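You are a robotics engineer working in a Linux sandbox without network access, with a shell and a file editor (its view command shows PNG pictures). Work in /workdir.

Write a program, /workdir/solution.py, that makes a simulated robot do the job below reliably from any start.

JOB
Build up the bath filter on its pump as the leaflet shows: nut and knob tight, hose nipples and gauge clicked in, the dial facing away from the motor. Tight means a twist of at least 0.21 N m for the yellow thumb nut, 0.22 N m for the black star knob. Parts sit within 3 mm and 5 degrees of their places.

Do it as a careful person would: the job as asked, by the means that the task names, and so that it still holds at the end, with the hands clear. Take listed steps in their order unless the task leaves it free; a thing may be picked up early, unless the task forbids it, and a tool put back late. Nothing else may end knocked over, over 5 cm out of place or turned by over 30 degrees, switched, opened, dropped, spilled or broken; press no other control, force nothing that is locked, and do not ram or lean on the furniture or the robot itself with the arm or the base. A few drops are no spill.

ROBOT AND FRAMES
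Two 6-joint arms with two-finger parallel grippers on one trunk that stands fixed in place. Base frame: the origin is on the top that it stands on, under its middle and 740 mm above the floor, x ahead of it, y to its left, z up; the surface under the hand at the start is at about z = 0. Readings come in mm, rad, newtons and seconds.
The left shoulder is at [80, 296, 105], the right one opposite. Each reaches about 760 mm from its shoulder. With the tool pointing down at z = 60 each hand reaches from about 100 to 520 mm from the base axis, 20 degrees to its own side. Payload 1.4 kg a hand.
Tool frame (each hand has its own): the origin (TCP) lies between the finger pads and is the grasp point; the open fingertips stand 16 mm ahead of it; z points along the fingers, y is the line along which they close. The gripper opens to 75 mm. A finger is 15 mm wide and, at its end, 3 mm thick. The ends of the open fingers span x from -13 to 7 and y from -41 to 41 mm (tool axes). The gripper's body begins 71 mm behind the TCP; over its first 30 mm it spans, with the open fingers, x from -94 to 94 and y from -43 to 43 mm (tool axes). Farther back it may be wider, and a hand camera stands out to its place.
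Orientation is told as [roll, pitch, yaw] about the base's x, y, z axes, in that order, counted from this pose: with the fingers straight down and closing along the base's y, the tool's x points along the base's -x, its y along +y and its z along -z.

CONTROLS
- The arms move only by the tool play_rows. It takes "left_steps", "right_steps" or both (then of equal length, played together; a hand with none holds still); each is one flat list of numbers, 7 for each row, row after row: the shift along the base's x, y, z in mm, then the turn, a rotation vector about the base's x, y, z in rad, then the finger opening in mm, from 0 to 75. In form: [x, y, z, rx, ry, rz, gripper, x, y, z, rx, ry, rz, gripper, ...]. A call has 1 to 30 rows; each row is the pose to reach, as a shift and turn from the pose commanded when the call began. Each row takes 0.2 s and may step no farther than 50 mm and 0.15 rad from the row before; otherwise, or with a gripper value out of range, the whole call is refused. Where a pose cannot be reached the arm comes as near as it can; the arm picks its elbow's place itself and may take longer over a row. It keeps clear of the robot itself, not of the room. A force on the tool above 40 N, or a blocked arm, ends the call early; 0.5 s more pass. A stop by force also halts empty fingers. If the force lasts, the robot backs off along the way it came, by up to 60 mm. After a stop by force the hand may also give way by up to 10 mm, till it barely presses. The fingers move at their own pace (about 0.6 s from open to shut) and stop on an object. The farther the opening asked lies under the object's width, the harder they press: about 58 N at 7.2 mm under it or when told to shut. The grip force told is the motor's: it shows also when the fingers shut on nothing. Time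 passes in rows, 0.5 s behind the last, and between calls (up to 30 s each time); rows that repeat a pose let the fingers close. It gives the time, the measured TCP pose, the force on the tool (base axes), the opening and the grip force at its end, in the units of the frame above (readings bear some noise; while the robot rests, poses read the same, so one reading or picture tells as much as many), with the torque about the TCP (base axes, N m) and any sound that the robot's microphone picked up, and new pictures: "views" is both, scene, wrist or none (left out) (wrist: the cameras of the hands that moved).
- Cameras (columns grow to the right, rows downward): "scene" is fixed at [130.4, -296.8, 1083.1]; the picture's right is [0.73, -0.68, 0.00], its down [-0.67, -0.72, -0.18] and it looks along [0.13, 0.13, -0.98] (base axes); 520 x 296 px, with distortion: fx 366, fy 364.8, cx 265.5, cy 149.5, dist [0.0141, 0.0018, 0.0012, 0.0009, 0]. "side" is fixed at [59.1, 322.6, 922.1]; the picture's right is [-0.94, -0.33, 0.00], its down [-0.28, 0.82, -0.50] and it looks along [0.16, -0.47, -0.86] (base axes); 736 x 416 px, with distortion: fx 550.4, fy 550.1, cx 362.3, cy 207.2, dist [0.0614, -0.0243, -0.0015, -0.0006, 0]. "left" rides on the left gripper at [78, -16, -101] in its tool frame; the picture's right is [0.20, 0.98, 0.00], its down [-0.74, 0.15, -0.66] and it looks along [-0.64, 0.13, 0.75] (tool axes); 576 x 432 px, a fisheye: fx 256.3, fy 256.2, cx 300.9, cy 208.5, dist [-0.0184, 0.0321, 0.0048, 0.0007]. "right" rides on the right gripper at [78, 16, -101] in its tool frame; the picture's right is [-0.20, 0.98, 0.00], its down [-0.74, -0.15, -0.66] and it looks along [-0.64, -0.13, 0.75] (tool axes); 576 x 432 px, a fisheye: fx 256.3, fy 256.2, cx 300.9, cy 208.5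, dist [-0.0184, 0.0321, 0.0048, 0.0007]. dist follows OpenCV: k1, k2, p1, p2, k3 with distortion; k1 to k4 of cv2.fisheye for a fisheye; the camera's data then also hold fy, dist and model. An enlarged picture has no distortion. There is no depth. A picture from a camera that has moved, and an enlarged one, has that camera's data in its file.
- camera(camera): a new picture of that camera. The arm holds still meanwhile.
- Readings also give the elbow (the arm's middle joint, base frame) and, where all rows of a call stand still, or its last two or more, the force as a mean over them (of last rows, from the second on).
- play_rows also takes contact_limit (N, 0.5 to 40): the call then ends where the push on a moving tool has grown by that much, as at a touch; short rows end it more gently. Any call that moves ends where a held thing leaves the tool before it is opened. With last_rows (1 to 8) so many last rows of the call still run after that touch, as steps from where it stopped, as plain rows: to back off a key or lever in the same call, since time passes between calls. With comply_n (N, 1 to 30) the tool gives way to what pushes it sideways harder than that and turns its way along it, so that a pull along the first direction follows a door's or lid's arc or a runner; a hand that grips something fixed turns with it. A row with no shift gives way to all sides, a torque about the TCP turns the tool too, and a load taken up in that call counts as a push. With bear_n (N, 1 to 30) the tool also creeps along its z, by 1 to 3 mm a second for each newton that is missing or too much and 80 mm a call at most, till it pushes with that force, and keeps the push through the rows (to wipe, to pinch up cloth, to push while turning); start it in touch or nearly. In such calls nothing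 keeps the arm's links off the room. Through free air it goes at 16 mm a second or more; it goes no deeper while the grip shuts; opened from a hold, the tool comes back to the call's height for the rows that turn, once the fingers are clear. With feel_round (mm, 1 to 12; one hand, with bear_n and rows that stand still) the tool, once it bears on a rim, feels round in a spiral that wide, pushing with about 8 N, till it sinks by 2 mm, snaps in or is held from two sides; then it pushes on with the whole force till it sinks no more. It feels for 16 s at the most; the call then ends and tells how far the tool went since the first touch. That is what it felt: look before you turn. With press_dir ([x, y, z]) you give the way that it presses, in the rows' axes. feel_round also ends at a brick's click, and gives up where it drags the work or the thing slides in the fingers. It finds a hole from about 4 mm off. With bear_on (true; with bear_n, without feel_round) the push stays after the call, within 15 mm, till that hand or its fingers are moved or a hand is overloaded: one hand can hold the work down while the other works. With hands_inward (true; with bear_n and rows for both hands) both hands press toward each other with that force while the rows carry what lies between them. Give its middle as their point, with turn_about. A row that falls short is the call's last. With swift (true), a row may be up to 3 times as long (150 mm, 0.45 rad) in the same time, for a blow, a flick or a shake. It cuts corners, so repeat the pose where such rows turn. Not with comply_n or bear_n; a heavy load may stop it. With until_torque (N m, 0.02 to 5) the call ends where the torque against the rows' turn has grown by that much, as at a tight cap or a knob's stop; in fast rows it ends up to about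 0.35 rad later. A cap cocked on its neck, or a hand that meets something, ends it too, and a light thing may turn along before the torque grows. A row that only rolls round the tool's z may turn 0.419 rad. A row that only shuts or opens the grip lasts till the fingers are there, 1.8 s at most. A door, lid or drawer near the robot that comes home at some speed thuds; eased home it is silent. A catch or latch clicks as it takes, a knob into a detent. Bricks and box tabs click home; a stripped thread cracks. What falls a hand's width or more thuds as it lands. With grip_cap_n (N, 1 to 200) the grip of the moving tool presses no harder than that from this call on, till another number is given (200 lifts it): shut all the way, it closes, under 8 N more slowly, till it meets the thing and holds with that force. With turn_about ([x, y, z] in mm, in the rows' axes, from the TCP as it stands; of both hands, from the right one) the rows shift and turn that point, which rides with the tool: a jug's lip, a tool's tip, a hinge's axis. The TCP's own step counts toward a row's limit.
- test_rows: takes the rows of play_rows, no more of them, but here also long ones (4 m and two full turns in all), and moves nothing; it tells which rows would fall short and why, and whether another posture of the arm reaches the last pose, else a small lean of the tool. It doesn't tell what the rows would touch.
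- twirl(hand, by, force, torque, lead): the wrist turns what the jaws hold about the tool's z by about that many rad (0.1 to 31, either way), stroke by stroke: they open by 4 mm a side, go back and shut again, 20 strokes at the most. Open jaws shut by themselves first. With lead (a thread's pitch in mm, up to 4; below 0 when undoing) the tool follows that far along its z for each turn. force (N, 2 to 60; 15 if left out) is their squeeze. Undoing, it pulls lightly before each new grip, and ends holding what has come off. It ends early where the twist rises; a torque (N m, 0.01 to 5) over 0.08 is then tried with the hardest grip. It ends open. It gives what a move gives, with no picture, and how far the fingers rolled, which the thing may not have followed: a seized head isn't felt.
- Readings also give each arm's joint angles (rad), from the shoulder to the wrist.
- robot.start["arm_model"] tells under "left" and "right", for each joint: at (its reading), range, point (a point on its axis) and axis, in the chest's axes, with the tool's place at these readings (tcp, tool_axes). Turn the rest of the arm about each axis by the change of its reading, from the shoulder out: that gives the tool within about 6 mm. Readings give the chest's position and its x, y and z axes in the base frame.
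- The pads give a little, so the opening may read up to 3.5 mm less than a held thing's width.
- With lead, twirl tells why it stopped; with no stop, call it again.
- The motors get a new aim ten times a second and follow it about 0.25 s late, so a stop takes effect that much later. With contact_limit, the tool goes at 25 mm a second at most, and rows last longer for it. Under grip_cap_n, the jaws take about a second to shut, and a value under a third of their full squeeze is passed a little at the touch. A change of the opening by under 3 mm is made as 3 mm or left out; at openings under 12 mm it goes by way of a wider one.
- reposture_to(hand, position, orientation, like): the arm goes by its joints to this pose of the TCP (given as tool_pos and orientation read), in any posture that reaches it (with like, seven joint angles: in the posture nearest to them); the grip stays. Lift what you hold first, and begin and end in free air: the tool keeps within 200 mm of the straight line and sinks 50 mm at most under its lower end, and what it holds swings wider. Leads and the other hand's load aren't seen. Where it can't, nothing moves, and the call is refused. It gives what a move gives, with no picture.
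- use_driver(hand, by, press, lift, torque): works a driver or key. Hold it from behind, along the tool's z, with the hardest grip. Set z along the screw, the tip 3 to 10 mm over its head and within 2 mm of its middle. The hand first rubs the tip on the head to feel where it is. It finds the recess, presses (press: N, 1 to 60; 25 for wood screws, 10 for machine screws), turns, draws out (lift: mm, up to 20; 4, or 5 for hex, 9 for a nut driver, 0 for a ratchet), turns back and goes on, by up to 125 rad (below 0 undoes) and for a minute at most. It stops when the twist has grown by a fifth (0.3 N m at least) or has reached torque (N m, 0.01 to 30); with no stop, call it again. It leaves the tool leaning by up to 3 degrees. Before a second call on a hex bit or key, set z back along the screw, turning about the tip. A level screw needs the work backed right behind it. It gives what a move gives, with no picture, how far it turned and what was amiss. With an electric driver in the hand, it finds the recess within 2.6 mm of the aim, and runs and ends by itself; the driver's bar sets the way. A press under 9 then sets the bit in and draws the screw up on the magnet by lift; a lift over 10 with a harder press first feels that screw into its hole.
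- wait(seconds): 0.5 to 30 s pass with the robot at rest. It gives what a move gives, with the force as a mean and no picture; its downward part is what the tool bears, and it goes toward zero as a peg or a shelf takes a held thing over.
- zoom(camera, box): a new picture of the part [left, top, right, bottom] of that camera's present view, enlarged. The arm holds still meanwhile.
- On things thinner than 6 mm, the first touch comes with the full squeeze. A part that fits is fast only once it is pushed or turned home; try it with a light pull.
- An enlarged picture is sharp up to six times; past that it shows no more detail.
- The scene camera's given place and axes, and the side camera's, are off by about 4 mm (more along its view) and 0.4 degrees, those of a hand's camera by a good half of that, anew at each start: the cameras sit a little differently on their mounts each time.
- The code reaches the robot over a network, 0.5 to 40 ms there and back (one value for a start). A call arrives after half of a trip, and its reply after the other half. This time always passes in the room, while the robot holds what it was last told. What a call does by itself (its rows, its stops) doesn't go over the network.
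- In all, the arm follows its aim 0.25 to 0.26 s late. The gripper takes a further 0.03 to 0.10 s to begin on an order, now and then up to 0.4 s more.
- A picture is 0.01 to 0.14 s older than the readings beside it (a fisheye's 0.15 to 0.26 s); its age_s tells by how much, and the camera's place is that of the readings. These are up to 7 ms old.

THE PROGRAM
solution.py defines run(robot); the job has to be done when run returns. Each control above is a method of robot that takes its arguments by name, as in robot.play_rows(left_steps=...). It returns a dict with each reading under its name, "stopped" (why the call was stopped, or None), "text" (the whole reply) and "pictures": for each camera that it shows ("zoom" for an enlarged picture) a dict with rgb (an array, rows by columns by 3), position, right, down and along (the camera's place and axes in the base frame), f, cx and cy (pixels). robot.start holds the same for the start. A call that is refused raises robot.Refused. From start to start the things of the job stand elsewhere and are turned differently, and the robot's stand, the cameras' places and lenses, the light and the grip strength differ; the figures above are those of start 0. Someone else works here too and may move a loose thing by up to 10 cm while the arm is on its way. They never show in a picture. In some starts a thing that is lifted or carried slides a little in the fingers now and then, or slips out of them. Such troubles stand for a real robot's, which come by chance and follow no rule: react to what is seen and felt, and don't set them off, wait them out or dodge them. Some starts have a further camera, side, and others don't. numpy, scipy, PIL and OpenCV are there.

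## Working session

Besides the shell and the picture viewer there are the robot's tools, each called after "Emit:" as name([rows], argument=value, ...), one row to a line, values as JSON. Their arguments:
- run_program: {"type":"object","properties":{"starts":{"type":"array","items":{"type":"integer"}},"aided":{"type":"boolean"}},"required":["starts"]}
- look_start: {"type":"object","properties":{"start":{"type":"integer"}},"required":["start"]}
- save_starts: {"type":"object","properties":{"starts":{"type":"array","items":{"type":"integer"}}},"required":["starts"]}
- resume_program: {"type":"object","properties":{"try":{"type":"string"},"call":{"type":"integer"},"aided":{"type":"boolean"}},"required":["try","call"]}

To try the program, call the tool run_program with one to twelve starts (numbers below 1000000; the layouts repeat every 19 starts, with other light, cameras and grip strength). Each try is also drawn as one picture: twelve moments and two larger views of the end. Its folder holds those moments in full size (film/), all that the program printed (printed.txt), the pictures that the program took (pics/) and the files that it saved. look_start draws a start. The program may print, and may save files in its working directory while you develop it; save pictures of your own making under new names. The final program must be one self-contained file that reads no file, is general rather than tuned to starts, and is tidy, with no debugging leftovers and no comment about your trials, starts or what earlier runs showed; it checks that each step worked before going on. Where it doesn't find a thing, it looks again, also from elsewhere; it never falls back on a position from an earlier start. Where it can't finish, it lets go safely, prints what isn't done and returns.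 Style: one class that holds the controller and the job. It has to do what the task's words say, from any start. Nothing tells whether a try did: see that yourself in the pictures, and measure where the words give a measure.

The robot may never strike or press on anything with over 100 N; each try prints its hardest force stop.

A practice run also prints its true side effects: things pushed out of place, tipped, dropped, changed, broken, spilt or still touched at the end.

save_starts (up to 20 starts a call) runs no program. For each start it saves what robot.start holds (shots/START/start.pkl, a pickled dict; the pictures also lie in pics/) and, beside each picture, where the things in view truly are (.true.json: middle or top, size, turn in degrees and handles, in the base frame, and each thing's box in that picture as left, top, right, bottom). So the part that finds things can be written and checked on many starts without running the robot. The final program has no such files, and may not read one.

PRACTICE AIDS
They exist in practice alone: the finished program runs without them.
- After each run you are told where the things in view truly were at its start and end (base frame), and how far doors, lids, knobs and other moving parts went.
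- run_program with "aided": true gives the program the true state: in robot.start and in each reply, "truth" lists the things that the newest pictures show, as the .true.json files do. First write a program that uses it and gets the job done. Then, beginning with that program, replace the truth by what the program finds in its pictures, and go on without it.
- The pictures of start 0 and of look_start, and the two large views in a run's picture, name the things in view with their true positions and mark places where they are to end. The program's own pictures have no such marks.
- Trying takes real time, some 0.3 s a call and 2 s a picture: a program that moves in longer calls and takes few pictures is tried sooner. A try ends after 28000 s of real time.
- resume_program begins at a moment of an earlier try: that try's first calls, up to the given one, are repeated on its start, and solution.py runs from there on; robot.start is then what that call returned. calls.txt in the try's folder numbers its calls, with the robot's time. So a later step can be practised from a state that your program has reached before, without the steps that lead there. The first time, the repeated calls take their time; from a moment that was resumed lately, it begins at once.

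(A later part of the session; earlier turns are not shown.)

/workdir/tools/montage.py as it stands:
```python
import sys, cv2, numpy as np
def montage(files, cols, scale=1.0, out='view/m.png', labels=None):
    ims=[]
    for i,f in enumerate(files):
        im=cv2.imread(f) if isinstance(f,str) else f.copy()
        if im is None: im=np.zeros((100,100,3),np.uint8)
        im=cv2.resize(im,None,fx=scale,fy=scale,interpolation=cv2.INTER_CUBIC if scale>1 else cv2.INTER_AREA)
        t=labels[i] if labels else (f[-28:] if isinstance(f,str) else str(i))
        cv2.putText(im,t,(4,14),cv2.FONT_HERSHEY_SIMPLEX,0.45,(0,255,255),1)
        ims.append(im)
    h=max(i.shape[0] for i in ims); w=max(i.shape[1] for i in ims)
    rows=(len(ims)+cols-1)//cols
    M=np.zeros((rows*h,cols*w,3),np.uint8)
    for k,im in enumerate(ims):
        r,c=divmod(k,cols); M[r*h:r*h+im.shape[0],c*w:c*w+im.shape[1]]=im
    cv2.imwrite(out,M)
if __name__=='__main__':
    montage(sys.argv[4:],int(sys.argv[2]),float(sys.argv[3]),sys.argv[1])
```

View /workdir/view/m1.png

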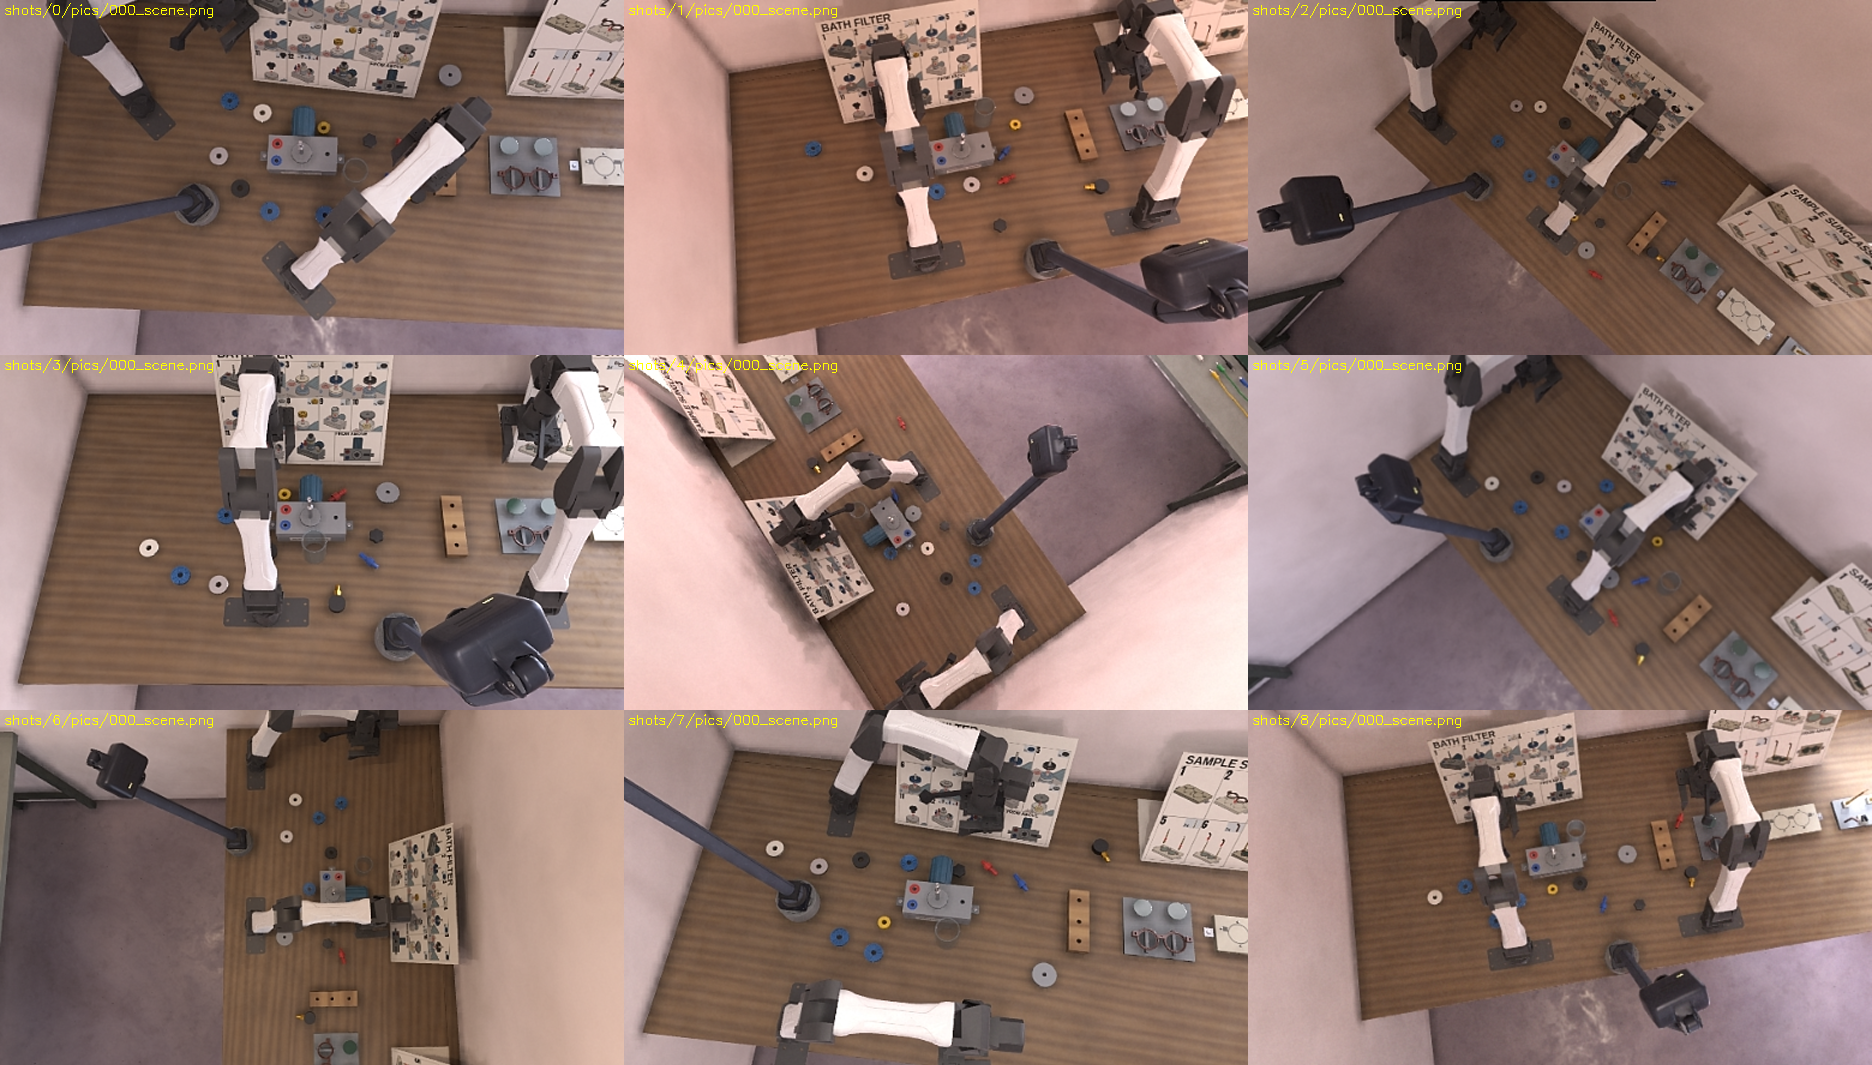

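View /workdir/view/m2.png

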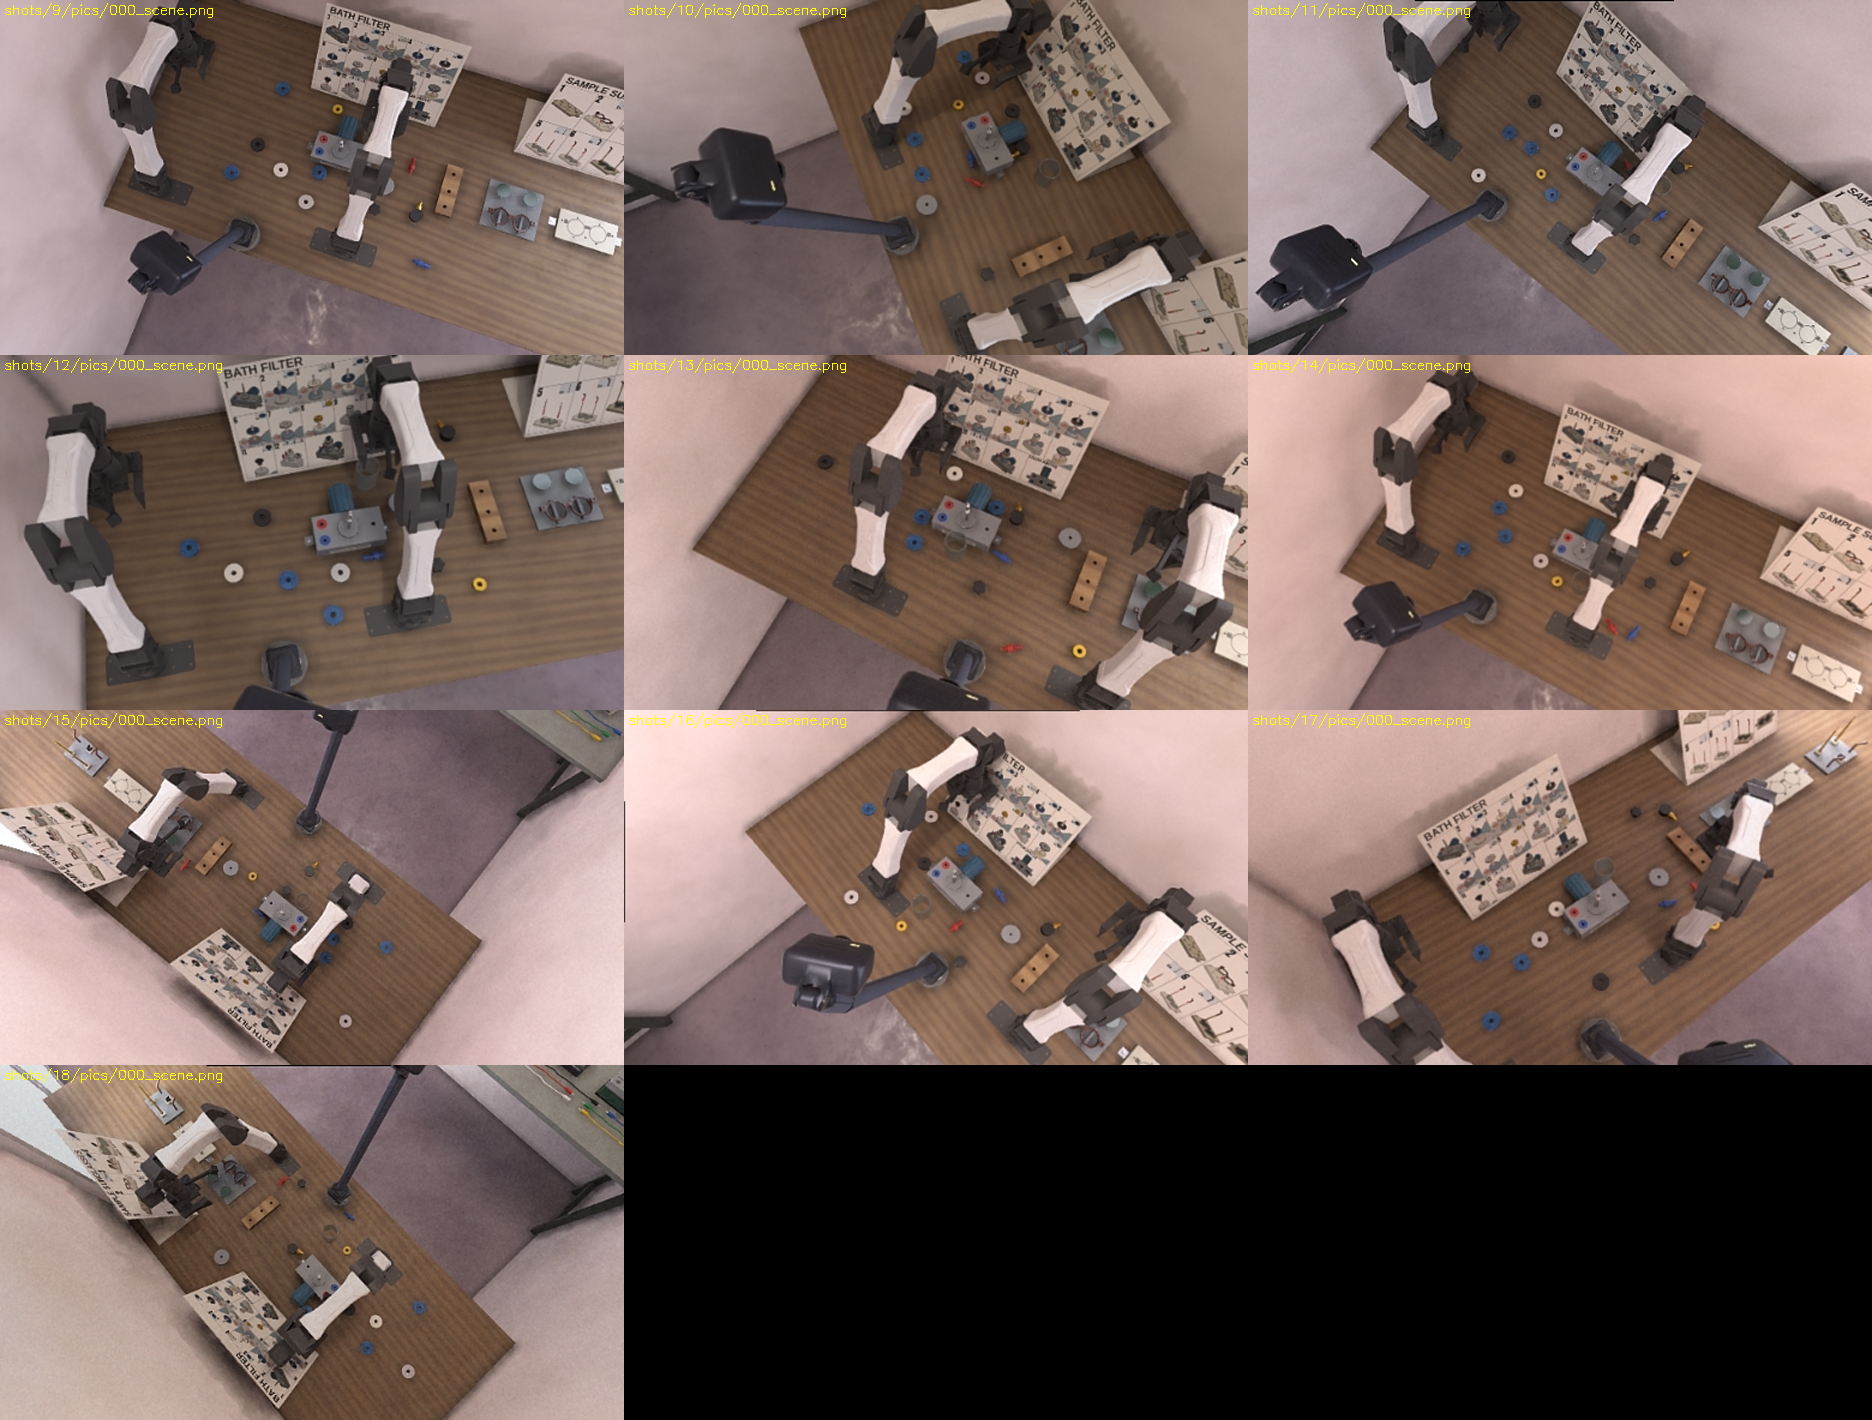

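```bash
cd /workdir; cat > solution.py <<'E'
def run(robot):
    for box in ([40,90,260,250],[60,230,260,416],[250,170,390,310],[240,90,360,200],[260,290,420,400],[350,170,440,320],[120,100,200,170]):
        r=robot.zoom(camera='side',box=box)
        print(box,{k:(v if k!='rgb' else v.shape) for k,v in r['pictures']['zoom'].items()})
    for box in ([205,0,290,85],[285,0,370,85],[215,85,315,160]):
        r=robot.zoom(camera='scene',box=box)
        print(box,{k:(v if k!='rgb' else v.shape) for k,v in r['pictures']['zoom'].items()})
    for box in ([220,60,360,170],[200,150,360,270]):
        r=robot.zoom(camera='right',box=box)
        print(box,{k:(v if k!='rgb' else v.shape) for k,v in r['pictures']['zoom'].items()})
    print(r['text'])
    print(dir(robot))
E
```

```text
(no output)
```

Emit:
run_program(starts=[0])

```text
start 0: the program ran to its end; ended at 1 s after 12 calls; force stops 0; side effects: none; picture: runs/002_start0/film.png
truly, at the start (base frame, mm): blue filter grid middle [235.0, 155.0, 4.0], turned -136.0 degrees; white filter disc middle [275.0, 73.0, 4.0], turned 167.0 degrees; blue filter grid middle [213.0, -229.0, 4.0], turned -59.0 degrees; black carbon disc middle [104.0, -37.0, 4.0], turned -87.0 degrees; blue filter grid middle [120.0, -129.0, 4.0], turned 117.0 degrees; steel press plate middle [119.0, 62.0, 4.0], turned 55.0 degrees; clear filter sleeve middle [332.0, -204.0, 40.0], turned 79.0 degrees; grey filter lid middle [698.0, -182.0, 7.0], turned -46.0 degrees; yellow thumb nut middle [362.0, -64.0, 7.0], turned -63.0 degrees; black star knob middle [421.0, -169.0, 15.0], turned 26.0 degrees; red hose nipple middle [460.0, -231.0, 9.0], turned 123.0 degrees; blue hose nipple middle [378.0, -275.0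, 9.0], turned -44.0 degrees; pressure gauge middle [402.0, -340.0, 10.0], turned 56.0 degrees; fittings holder middle [518.0, -337.0, 12.0], turned -45.0 degrees; filter leaflet middle [526.0, 59.0, 133.0], turned -49.0 degrees; green lens middle [665.0, -414.0, 23.0], turned -45.0 degrees
truly, at the end (base frame, mm): blue filter grid middle [235.0, 155.0, 4.0], turned -136.0 degrees; white filter disc middle [275.0, 73.0, 4.0], turned 167.0 degrees; blue filter grid middle [213.0, -229.0, 4.0], turned -59.0 degrees; black carbon disc middle [104.0, -37.0, 4.0], turned -87.0 degrees; blue filter grid middle [120.0, -129.0, 4.0], turned 117.0 degrees; steel press plate middle [119.0, 62.0, 4.0], turned 55.0 degrees; clear filter sleeve middle [332.0, -204.0, 40.0], turned 79.0 degrees; grey filter lid middle [698.0, -182.0, 7.0], turned -46.0 degrees; yellow thumb nut middle [362.0, -64.0, 7.0], turned -63.0 degrees; black star knob middle [421.0, -169.0, 15.0], turned 26.0 degrees; red hose nipple middle [460.0, -231.0, 9.0], turned 123.0 degrees; blue hose nipple middle [378.0, -275.0, 9.0], turned -44.0 degrees; pressure gauge middle [402.0, -340.0, 10.0], turned 56.0 degrees; fittings holder middle [518.0, -337.0, 12.0], turned -45.0 degrees; filter leaflet middle [526.0, 59.0, 133.0], turned -49.0 degrees; green lens middle [665.0, -414.0, 23.0], turned -45.0 degrees
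2096.4, 'cx': 452.3, 'cy': -314.7, 'age_s': 0.087, 'rgb': (416, 736, 3)}
[350, 170, 440, 320] {'position': array([ 59.1, 322.6, 922.1]), 'right': array([-0.9449, -0.3273,  0.    ]), 'down': array([-0.2831,  0.8172, -0.502 ]), 'along': array([ 0.1643, -0.4743, -0.8649]), 'f': 1528.0, 'cx': 277.1, 'cy': 103.1, 'age_s': 0.113, 'rgb': (416, 736, 3)}
[120, 100, 200, 170] {'position': array([ 59.1, 322.6, 922.1]), 'right': array([-0.9449, -0.3273,  0.    ]), 'down': array([-0.2831,  0.8172, -0.502 ]), 'along': array([ 0.1643, -0.4743, -0.8649]), 'f': 3284.3, 'cx': 1562.6, 'cy': 634.4, 'age_s': 0.107, 'rgb': (416, 736, 3)}
[205, 0, 290, 85] {'position': array([ 130.4, -296.8, 1083.1]), 'right': array([ 0.7304, -0.683 ,  0.    ]), 'down': array([-0.6715, -0.718 , -0.1832]), 'along': array([ 0.1251,  0.1338, -0.9831]), 'f': 1268.7, 'cx': 322.3, 'cy': 519.5, 'age_s': 0.096, 'rgb': (295, 520, 3)}
[285, 0, 370, 85] {'position': array([ 130.4, -296.8, 1083.1]), 'right': array([ 0.7304, -0.683 ,  0.    ]), 'down': array([-0.6715, -0.718 , -0.1832]), 'along': array([ 0.1251,  0.1338, -0.9831]), 'f': 1269.9, 'cx': 45.2, 'cy': 519.7, 'age_s': 0.113, 'rgb': (295, 520, 3)}
[215, 85, 315, 160] {'position': array([ 130.4, -296.8, 1083.1]), 'right': array([ 0.7304, -0.683 ,  0.    ]), 'down': array([-0.6715, -0.718 , -0.1832]), 'along': array([ 0.1251,  0.1338, -0.9831]), 'f': 1435.9, 'cx': 262.0, 'cy': 254.0, 'age_s': 0.096, 'rgb': (295, 520, 3)}
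[220, 60, 360, 170] {'position': array([ 321.4, -280.9,  229.9]), 'right': array([0.2052, 0.9787, 0.0044]), 'down': array([ 0.7351, -0.1572,  0.6595]), 'along': array([ 0.6462, -0.132 , -0.7517]), 'f': 902.2, 'cx': 335.3, 'cy': 664.1, 'age_s': 0.184, 'rgb': (576, 576, 3)}
[200, 150, 360, 270] {'position': array([ 321.4, -280.9,  229.9]), 'right': array([0.2052, 0.9787, 0.0044]), 'down': array([ 0.7351, -0.1572,  0.6595]), 'along': array([ 0.6462, -0.132 , -0.7517]), 'f': 865.5, 'cx': 368.1, 'cy': 282.3, 'age_s': 0.178, 'rgb': (576, 576, 3)}
3.38 times; it has an f, cx and cy of its own
['Refused', '__class__', '__delattr__', '__dict__', '__dir__', '__doc__', '__eq__', '__firstlineno__', '__format__', '__ge__', '__getattr__', '__getattribute__', '__getstate__', '__gt__', '__hash__', '__init__', '__init_subclass__', '__le__', '__lt__', '__module__', '__ne__', '__new__', '__reduce__', '__reduce_ex__', '__repr__', '__setattr__', '__sizeof__', '__static_attributes__', '__str__', '__subclasshook__', '__weakref__', '_answer', '_n', 'start']
```

Emit:
look_start(start=17)

```text
t: 0.0
left_tool_pos: [398.4, 297.6, 131.6]
left_orientation: [-0.004, -0.002, 0.002]
left_force: [-1.1, -0.3, 0.2]
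left_wrist_torque: [0.01, -0.01, 0.01]
left_grip_width: 75.1
left_finger_force: 0.0
left_joint angles: [0.003, 0.435, 0.0, 1.267, 1.438, 1.567, 0.005]
left_elbow: [191.0, 298.9, 343.9]
right_tool_pos: [159.0, -539.6, 131.4]
right_orientation: [-0.009, 0.002, -0.004]
right_force: [0.5, -0.9, 0.3]
right_wrist_torque: [-0.07, 0.05, 0.0]
right_grip_width: 75.1
right_finger_force: 0.0
right_joint angles: [-1.03, 0.021, 0.0, 1.78, 1.333, 1.578, -1.026]
right_elbow: [73.0, -321.8, 368.9]
chest position: [0.0, 0.1, 104.9]
chest axes: [[1.0, 0.0, 0.0], [0.0, 1.0, 0.0], [0.0, 0.0, 1.0]]
pictures: runs/003_start17/pics/000_scene.png, runs/003_start17/pics/000_right.png, runs/003_start17/pics/000_left.png, runs/003_start17/pics/000_side.png
```

```bash
cd /workdir; ls runs/002_start0 runs/002_start0/pics; cat runs/002_start0/calls.txt; python3 tools/montage.py view/m1.png 2 1.3 $(ls runs/002_start0/pics/*zoom*.png | head -6);  python3 tools/montage.py view/m2.png 3 1.0 $(ls runs/002_start0/pics/*zoom*.png | tail -6)
```

```text
runs/002_start0:
calls.txt
film
film.png
pics
printed.txt
solution.py

runs/002_start0/pics:
000_left.json
000_left.png
000_right.json
000_right.png
000_scene.json
000_scene.png
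000_side.json
000_side.png
001_zoom.json
001_zoom.png
002_zoom.json
002_zoom.png
003_zoom.json
003_zoom.png
004_zoom.json
004_zoom.png
005_zoom.json
005_zoom.png
006_zoom.json
006_zoom.png
007_zoom.json
007_zoom.png
008_zoom.json
008_zoom.png
009_zoom.json
009_zoom.png
010_zoom.json
010_zoom.png
011_zoom.json
011_zoom.png
012_zoom.json
012_zoom.png
1 0.3 s zoom
2 0.4 s zoom
3 0.5 s zoom
4 0.5 s zoom
5 0.6 s zoom
6 0.7 s zoom
7 0.7 s zoom
8 0.8 s zoom
9 0.8 s zoom
10 0.9 s zoom
11 0.9 s zoom
12 1.0 s zoom
```

View /workdir/view/m1.png

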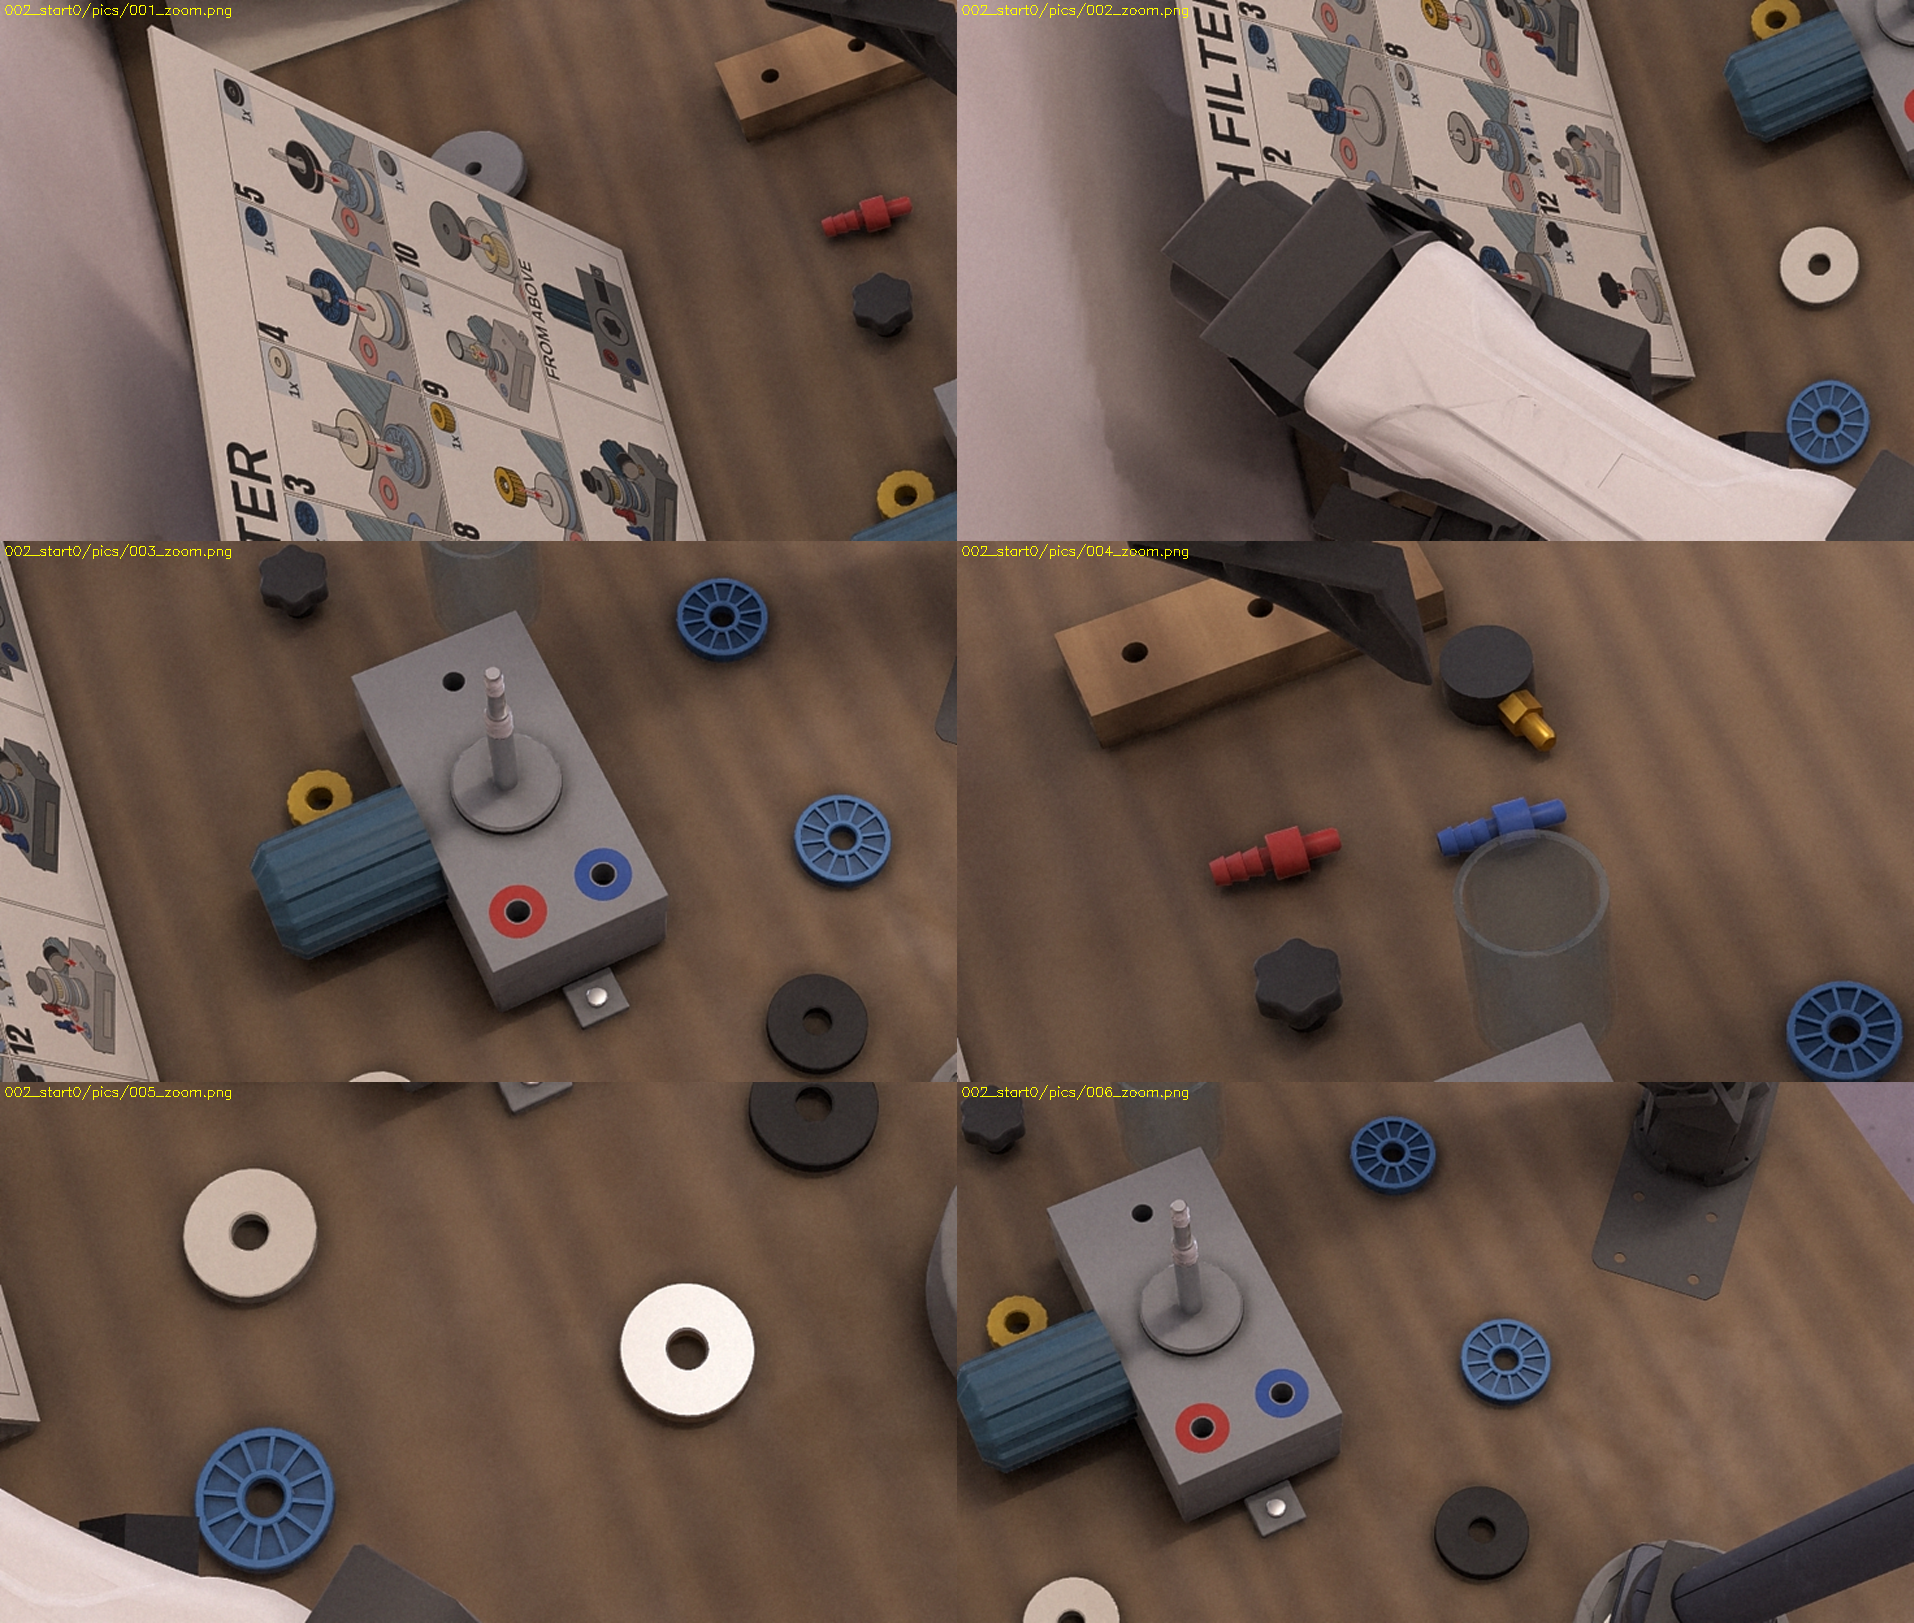

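View /workdir/view/m2.png

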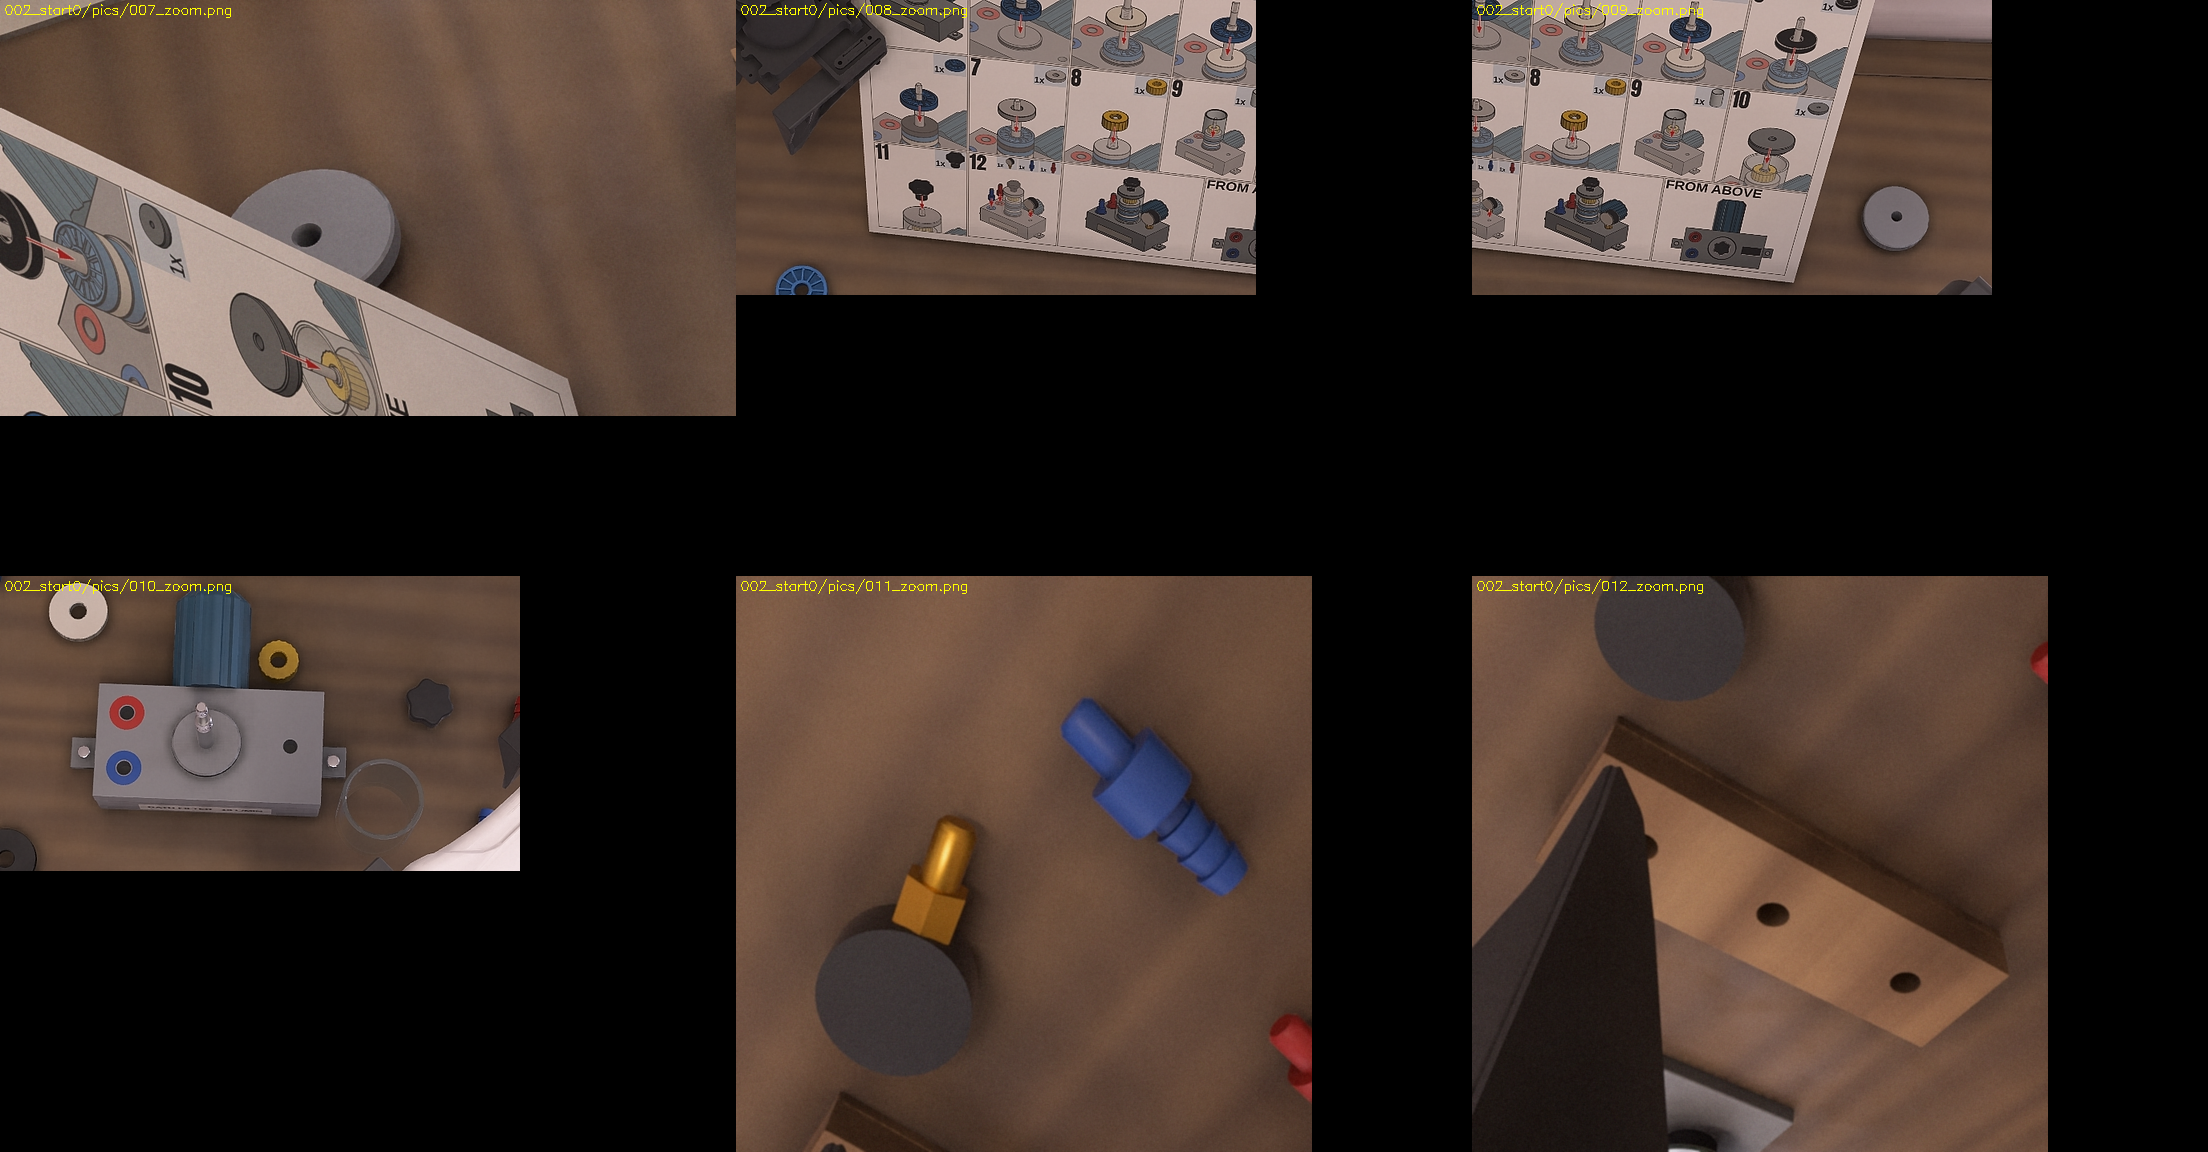

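```bash
cd /workdir; python3 tools/montage.py view/m1.png 2 1.3 runs/003_start17/pics/000_scene.png runs/003_start17/pics/000_side.png runs/003_start17/pics/000_right.png runs/003_start17/pics/000_left.png
cat > solution.py <<'E'
import numpy as np
def run(robot):
    for box in ([145,35,225,110],[205,35,285,110],[145,100,225,175],[205,85,285,160],[250,130,330,200]):
        r=robot.zoom(camera='scene',box=box)
    print(robot.start.get('truth'))
E
```

```text
(no output)
```

View /workdir/view/m1.png

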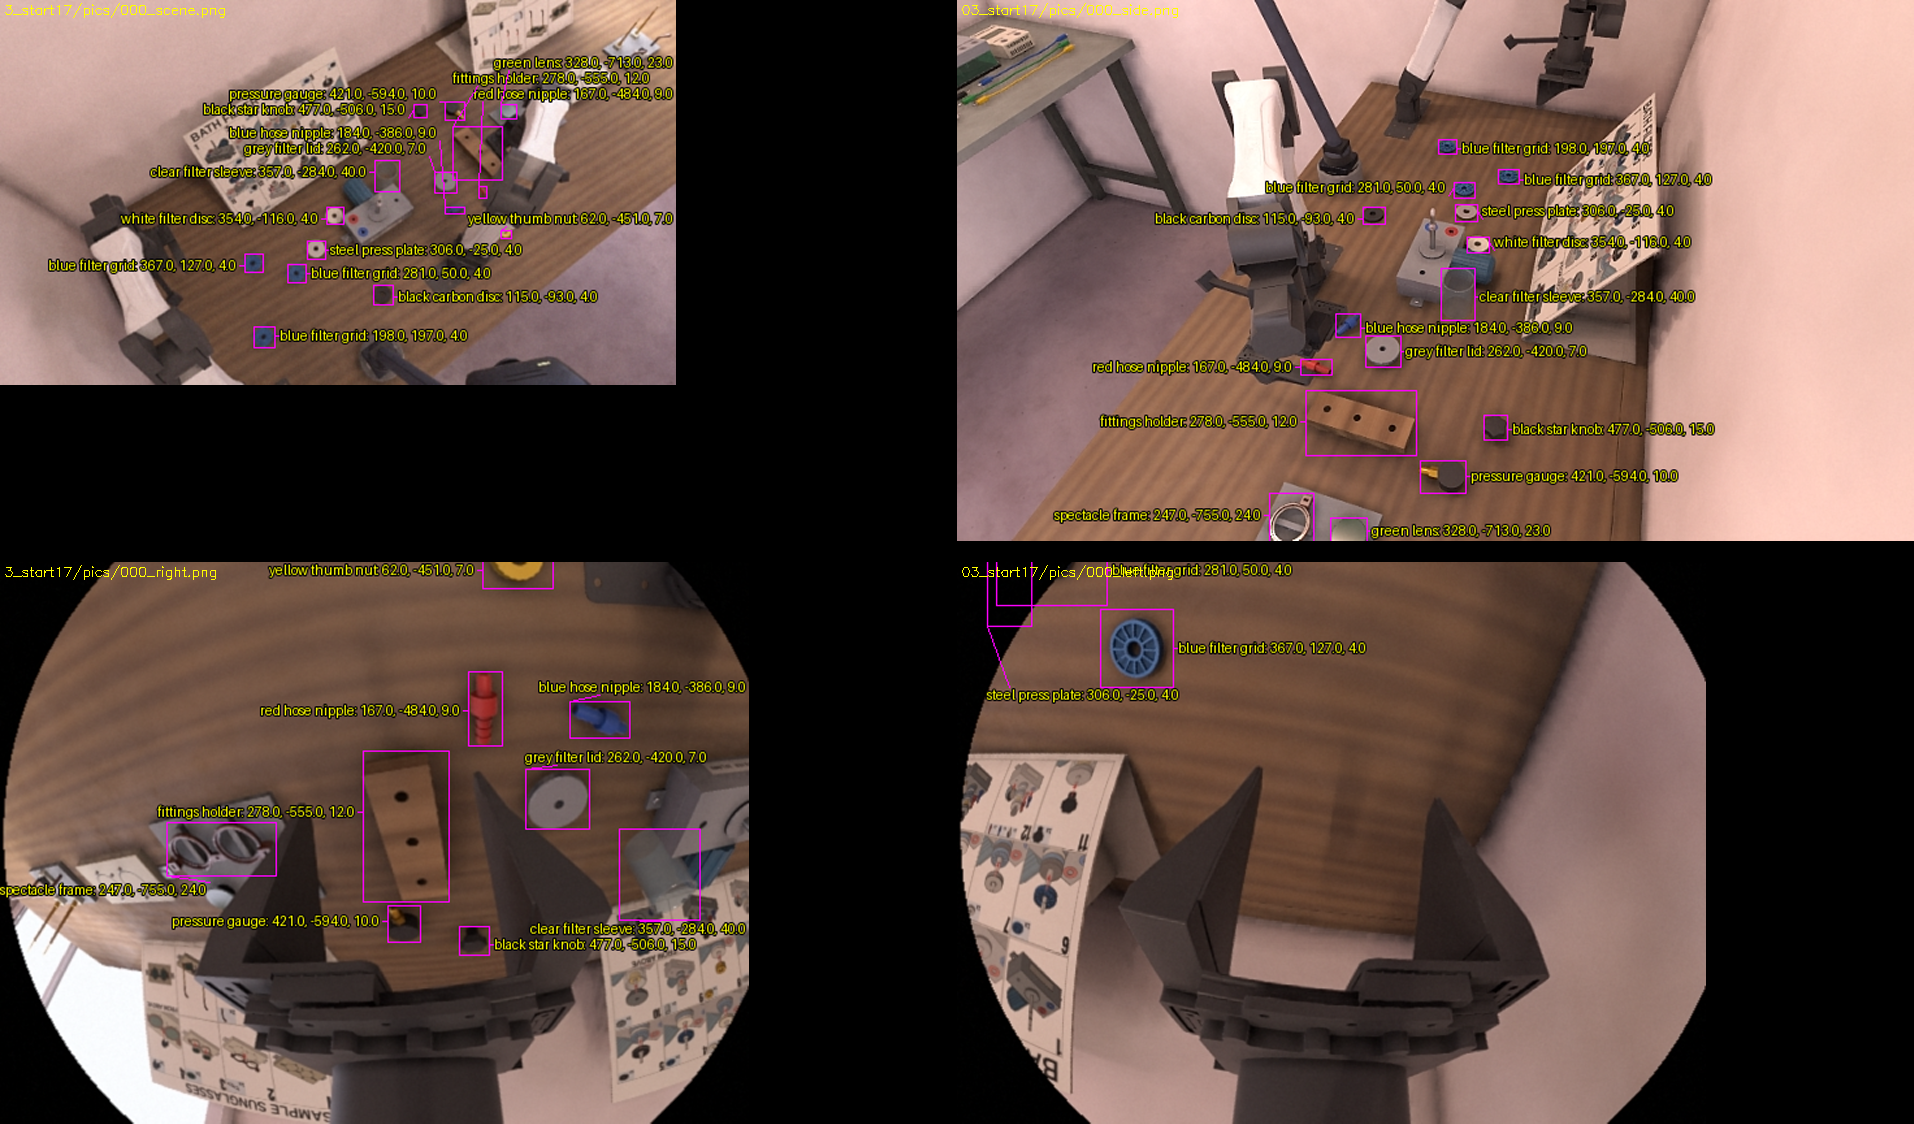

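Emit:
run_program(starts=[17], aided=true)

```text
start 17: the program ran to its end; ended at 0 s after 5 calls; force stops 0; side effects: none; picture: runs/004_start17/film.png
truly, at the start (base frame, mm): blue filter grid middle [281.0, 50.0, 4.0], turned 116.0 degrees; white filter disc middle [354.0, -116.0, 4.0], turned 67.0 degrees; blue filter grid middle [198.0, 197.0, 4.0], turned -86.0 degrees; black carbon disc middle [115.0, -93.0, 4.0], turned 151.0 degrees; blue filter grid middle [367.0, 127.0, 4.0], turned 177.0 degrees; steel press plate middle [306.0, -25.0, 4.0], turned 88.0 degrees; clear filter sleeve middle [357.0, -284.0, 40.0], turned -13.0 degrees; grey filter lid middle [262.0, -420.0, 7.0], turned -158.0 degrees; yellow thumb nut middle [62.0, -451.0, 7.0], turned -78.0 degrees; black star knob middle [477.0, -506.0, 15.0], turned 65.0 degrees; red hose nipple middle [167.0, -484.0, 9.0], turned -90.0 degrees; blue hose nipple middle [184.0, -386.0, 9.0], turned 163.0 degrees; pressure gauge middle [421.0, -594.0, 10.0], turned 96.0 degrees; fittings holder middle [278.0, -555.0, 12.0], turned -90.0 degrees; spectacle frame middle [247.0, -755.0, 24.0], turned -90.0 degrees; green lens middle [328.0, -713.0, 23.0], turned -90.0 degrees
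truly, at the end (base frame, mm): blue filter grid middle [281.0, 50.0, 4.0], turned 116.0 degrees; white filter disc middle [354.0, -116.0, 4.0], turned 67.0 degrees; blue filter grid middle [198.0, 197.0, 4.0], turned -86.0 degrees; black carbon disc middle [115.0, -93.0, 4.0], turned 151.0 degrees; blue filter grid middle [367.0, 127.0, 4.0], turned 177.0 degrees; steel press plate middle [306.0, -25.0, 4.0], turned 88.0 degrees; clear filter sleeve middle [357.0, -284.0, 40.0], turned -13.0 degrees; grey filter lid middle [262.0, -420.0, 7.0], turned -158.0 degrees; yellow thumb nut middle [62.0, -451.0, 7.0], turned -78.0 degrees; black star knob middle [477.0, -506.0, 15.0], turned 65.0 degrees; red hose nipple middle [167.0, -484.0, 9.0], turned -90.0 degrees; blue hose nipple middle [184.0, -386.0, 9.0], turned 163.0 degrees; pressure gauge middle [421.0, -594.0, 10.0], turned 96.0 degrees; fittings holder middle [278.0, -555.0, 12.0], turned -90.0 degrees; spectacle frame middle [247.0, -755.0, 24.0], turned -90.0 degrees; green lens middle [328.0, -713.0, 23.0], turned -90.0 degrees
[{'name': 'blue filter grid', 'centre': [281.0, 50.0, 4.0], 'size': [46.0, 44.0, 8.0], 'yaw': 116.0, 'tilt': 0, 'foot_top_z': [0.0, 8.0]}, {'name': 'white filter disc', 'centre': [354.0, -116.0, 4.0], 'size': [46.0, 44.0, 8.0], 'yaw': 67.0, 'tilt': 0, 'foot_top_z': [0.0, 8.0]}, {'name': 'blue filter grid', 'centre': [198.0, 197.0, 4.0], 'size': [46.0, 44.0, 8.0], 'yaw': -86.0, 'tilt': 0, 'foot_top_z': [0.0, 8.0]}, {'name': 'black carbon disc', 'centre': [115.0, -93.0, 4.0], 'size': [46.0, 44.0, 8.0], 'yaw': 151.0, 'tilt': 0, 'foot_top_z': [0.0, 8.0]}, {'name': 'blue filter grid', 'centre': [367.0, 127.0, 4.0], 'size': [46.0, 44.0, 8.0], 'yaw': 177.0, 'tilt': 0, 'foot_top_z': [0.0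, 8.0]}, {'name': 'steel press plate', 'centre': [306.0, -25.0, 4.0], 'size': [46.0, 44.0, 8.0], 'yaw': 88.0, 'tilt': 0, 'foot_top_z': [0.0, 8.0]}, {'name': 'clear filter sleeve', 'centre': [357.0, -284.0, 40.0], 'size': [59.0, 58.0, 80.0], 'yaw': -13.0, 'tilt': 0, 'foot_top_z': [0.0, 80.0]}, {'name': 'grey filter lid', 'centre': [262.0, -420.0, 7.0], 'size': [59.0, 59.0, 14.0], 'yaw': -158.0, 'tilt': 0, 'foot_top_z': [0.0, 14.0]}, {'name': 'yellow thumb nut', 'centre': [62.0, -451.0, 7.0], 'size': [31.0, 31.0, 14.0], 'yaw': -78.0, 'tilt': 0, 'foot_top_z': [0.0, 14.0]}, {'name': 'black star knob', 'centre': [477.0, -506.0, 15.0], 'size': [34.0, 34.0, 29.0], 'yaw': 65.0, 'tilt': 0, 'foot_top_z': [0.0, 29.0]}, {'name': 'red hose nipple', 'centre': [167.0, -484.0, 9.0], 'size': [19.0, 19.0, 54.0], 'yaw': -90.0, 'tilt': 91, 'foot_top_z': [-2.0, 20.0]}, {'name': 'blue hose nipple', 'centre': [184.0, -386.0, 9.0], 'size': [19.0, 19.0, 54.0], 'yaw': 163.0, 'tilt': 91, 'foot_top_z': [-2.0, 20.0]}, {'name': 'pressure gauge', 'centre': [421.0, -594.0, 10.0], 'size': [40.0, 20.0, 66.0], 'yaw': 96.0, 'tilt': 90, 'foot_top_z': [0.0, 20.0]}, {'name': 'fittings holder', 'centre': [278.0, -555.0, 12.0], 'size': [50.0, 160.0, 23.0], 'yaw': -90.0, 'tilt': 0, 'foot_top_z': [0.0, 23.0]}, {'name': 'spectacle frame', 'centre': [247.0, -755.0, 24.0], 'size': [143.0, 53.0, 12.0], 'yaw': -90.0, 'tilt': 0, 'foot_top_z': [18.0, 30.0]}, {'name': 'green lens', 'centre': [328.0, -713.0, 23.0], 'size': [46.0, 46.0, 2.0], 'yaw': -90.0, 'tilt': 0, 'foot_top_z': [22.0, 24.0]}]
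```

```bash
cd /workdir; python3 tools/montage.py view/m1.png 2 1.8 runs/004_start17/pics/00[1-5]_zoom.png
```

```text
(no output)
```

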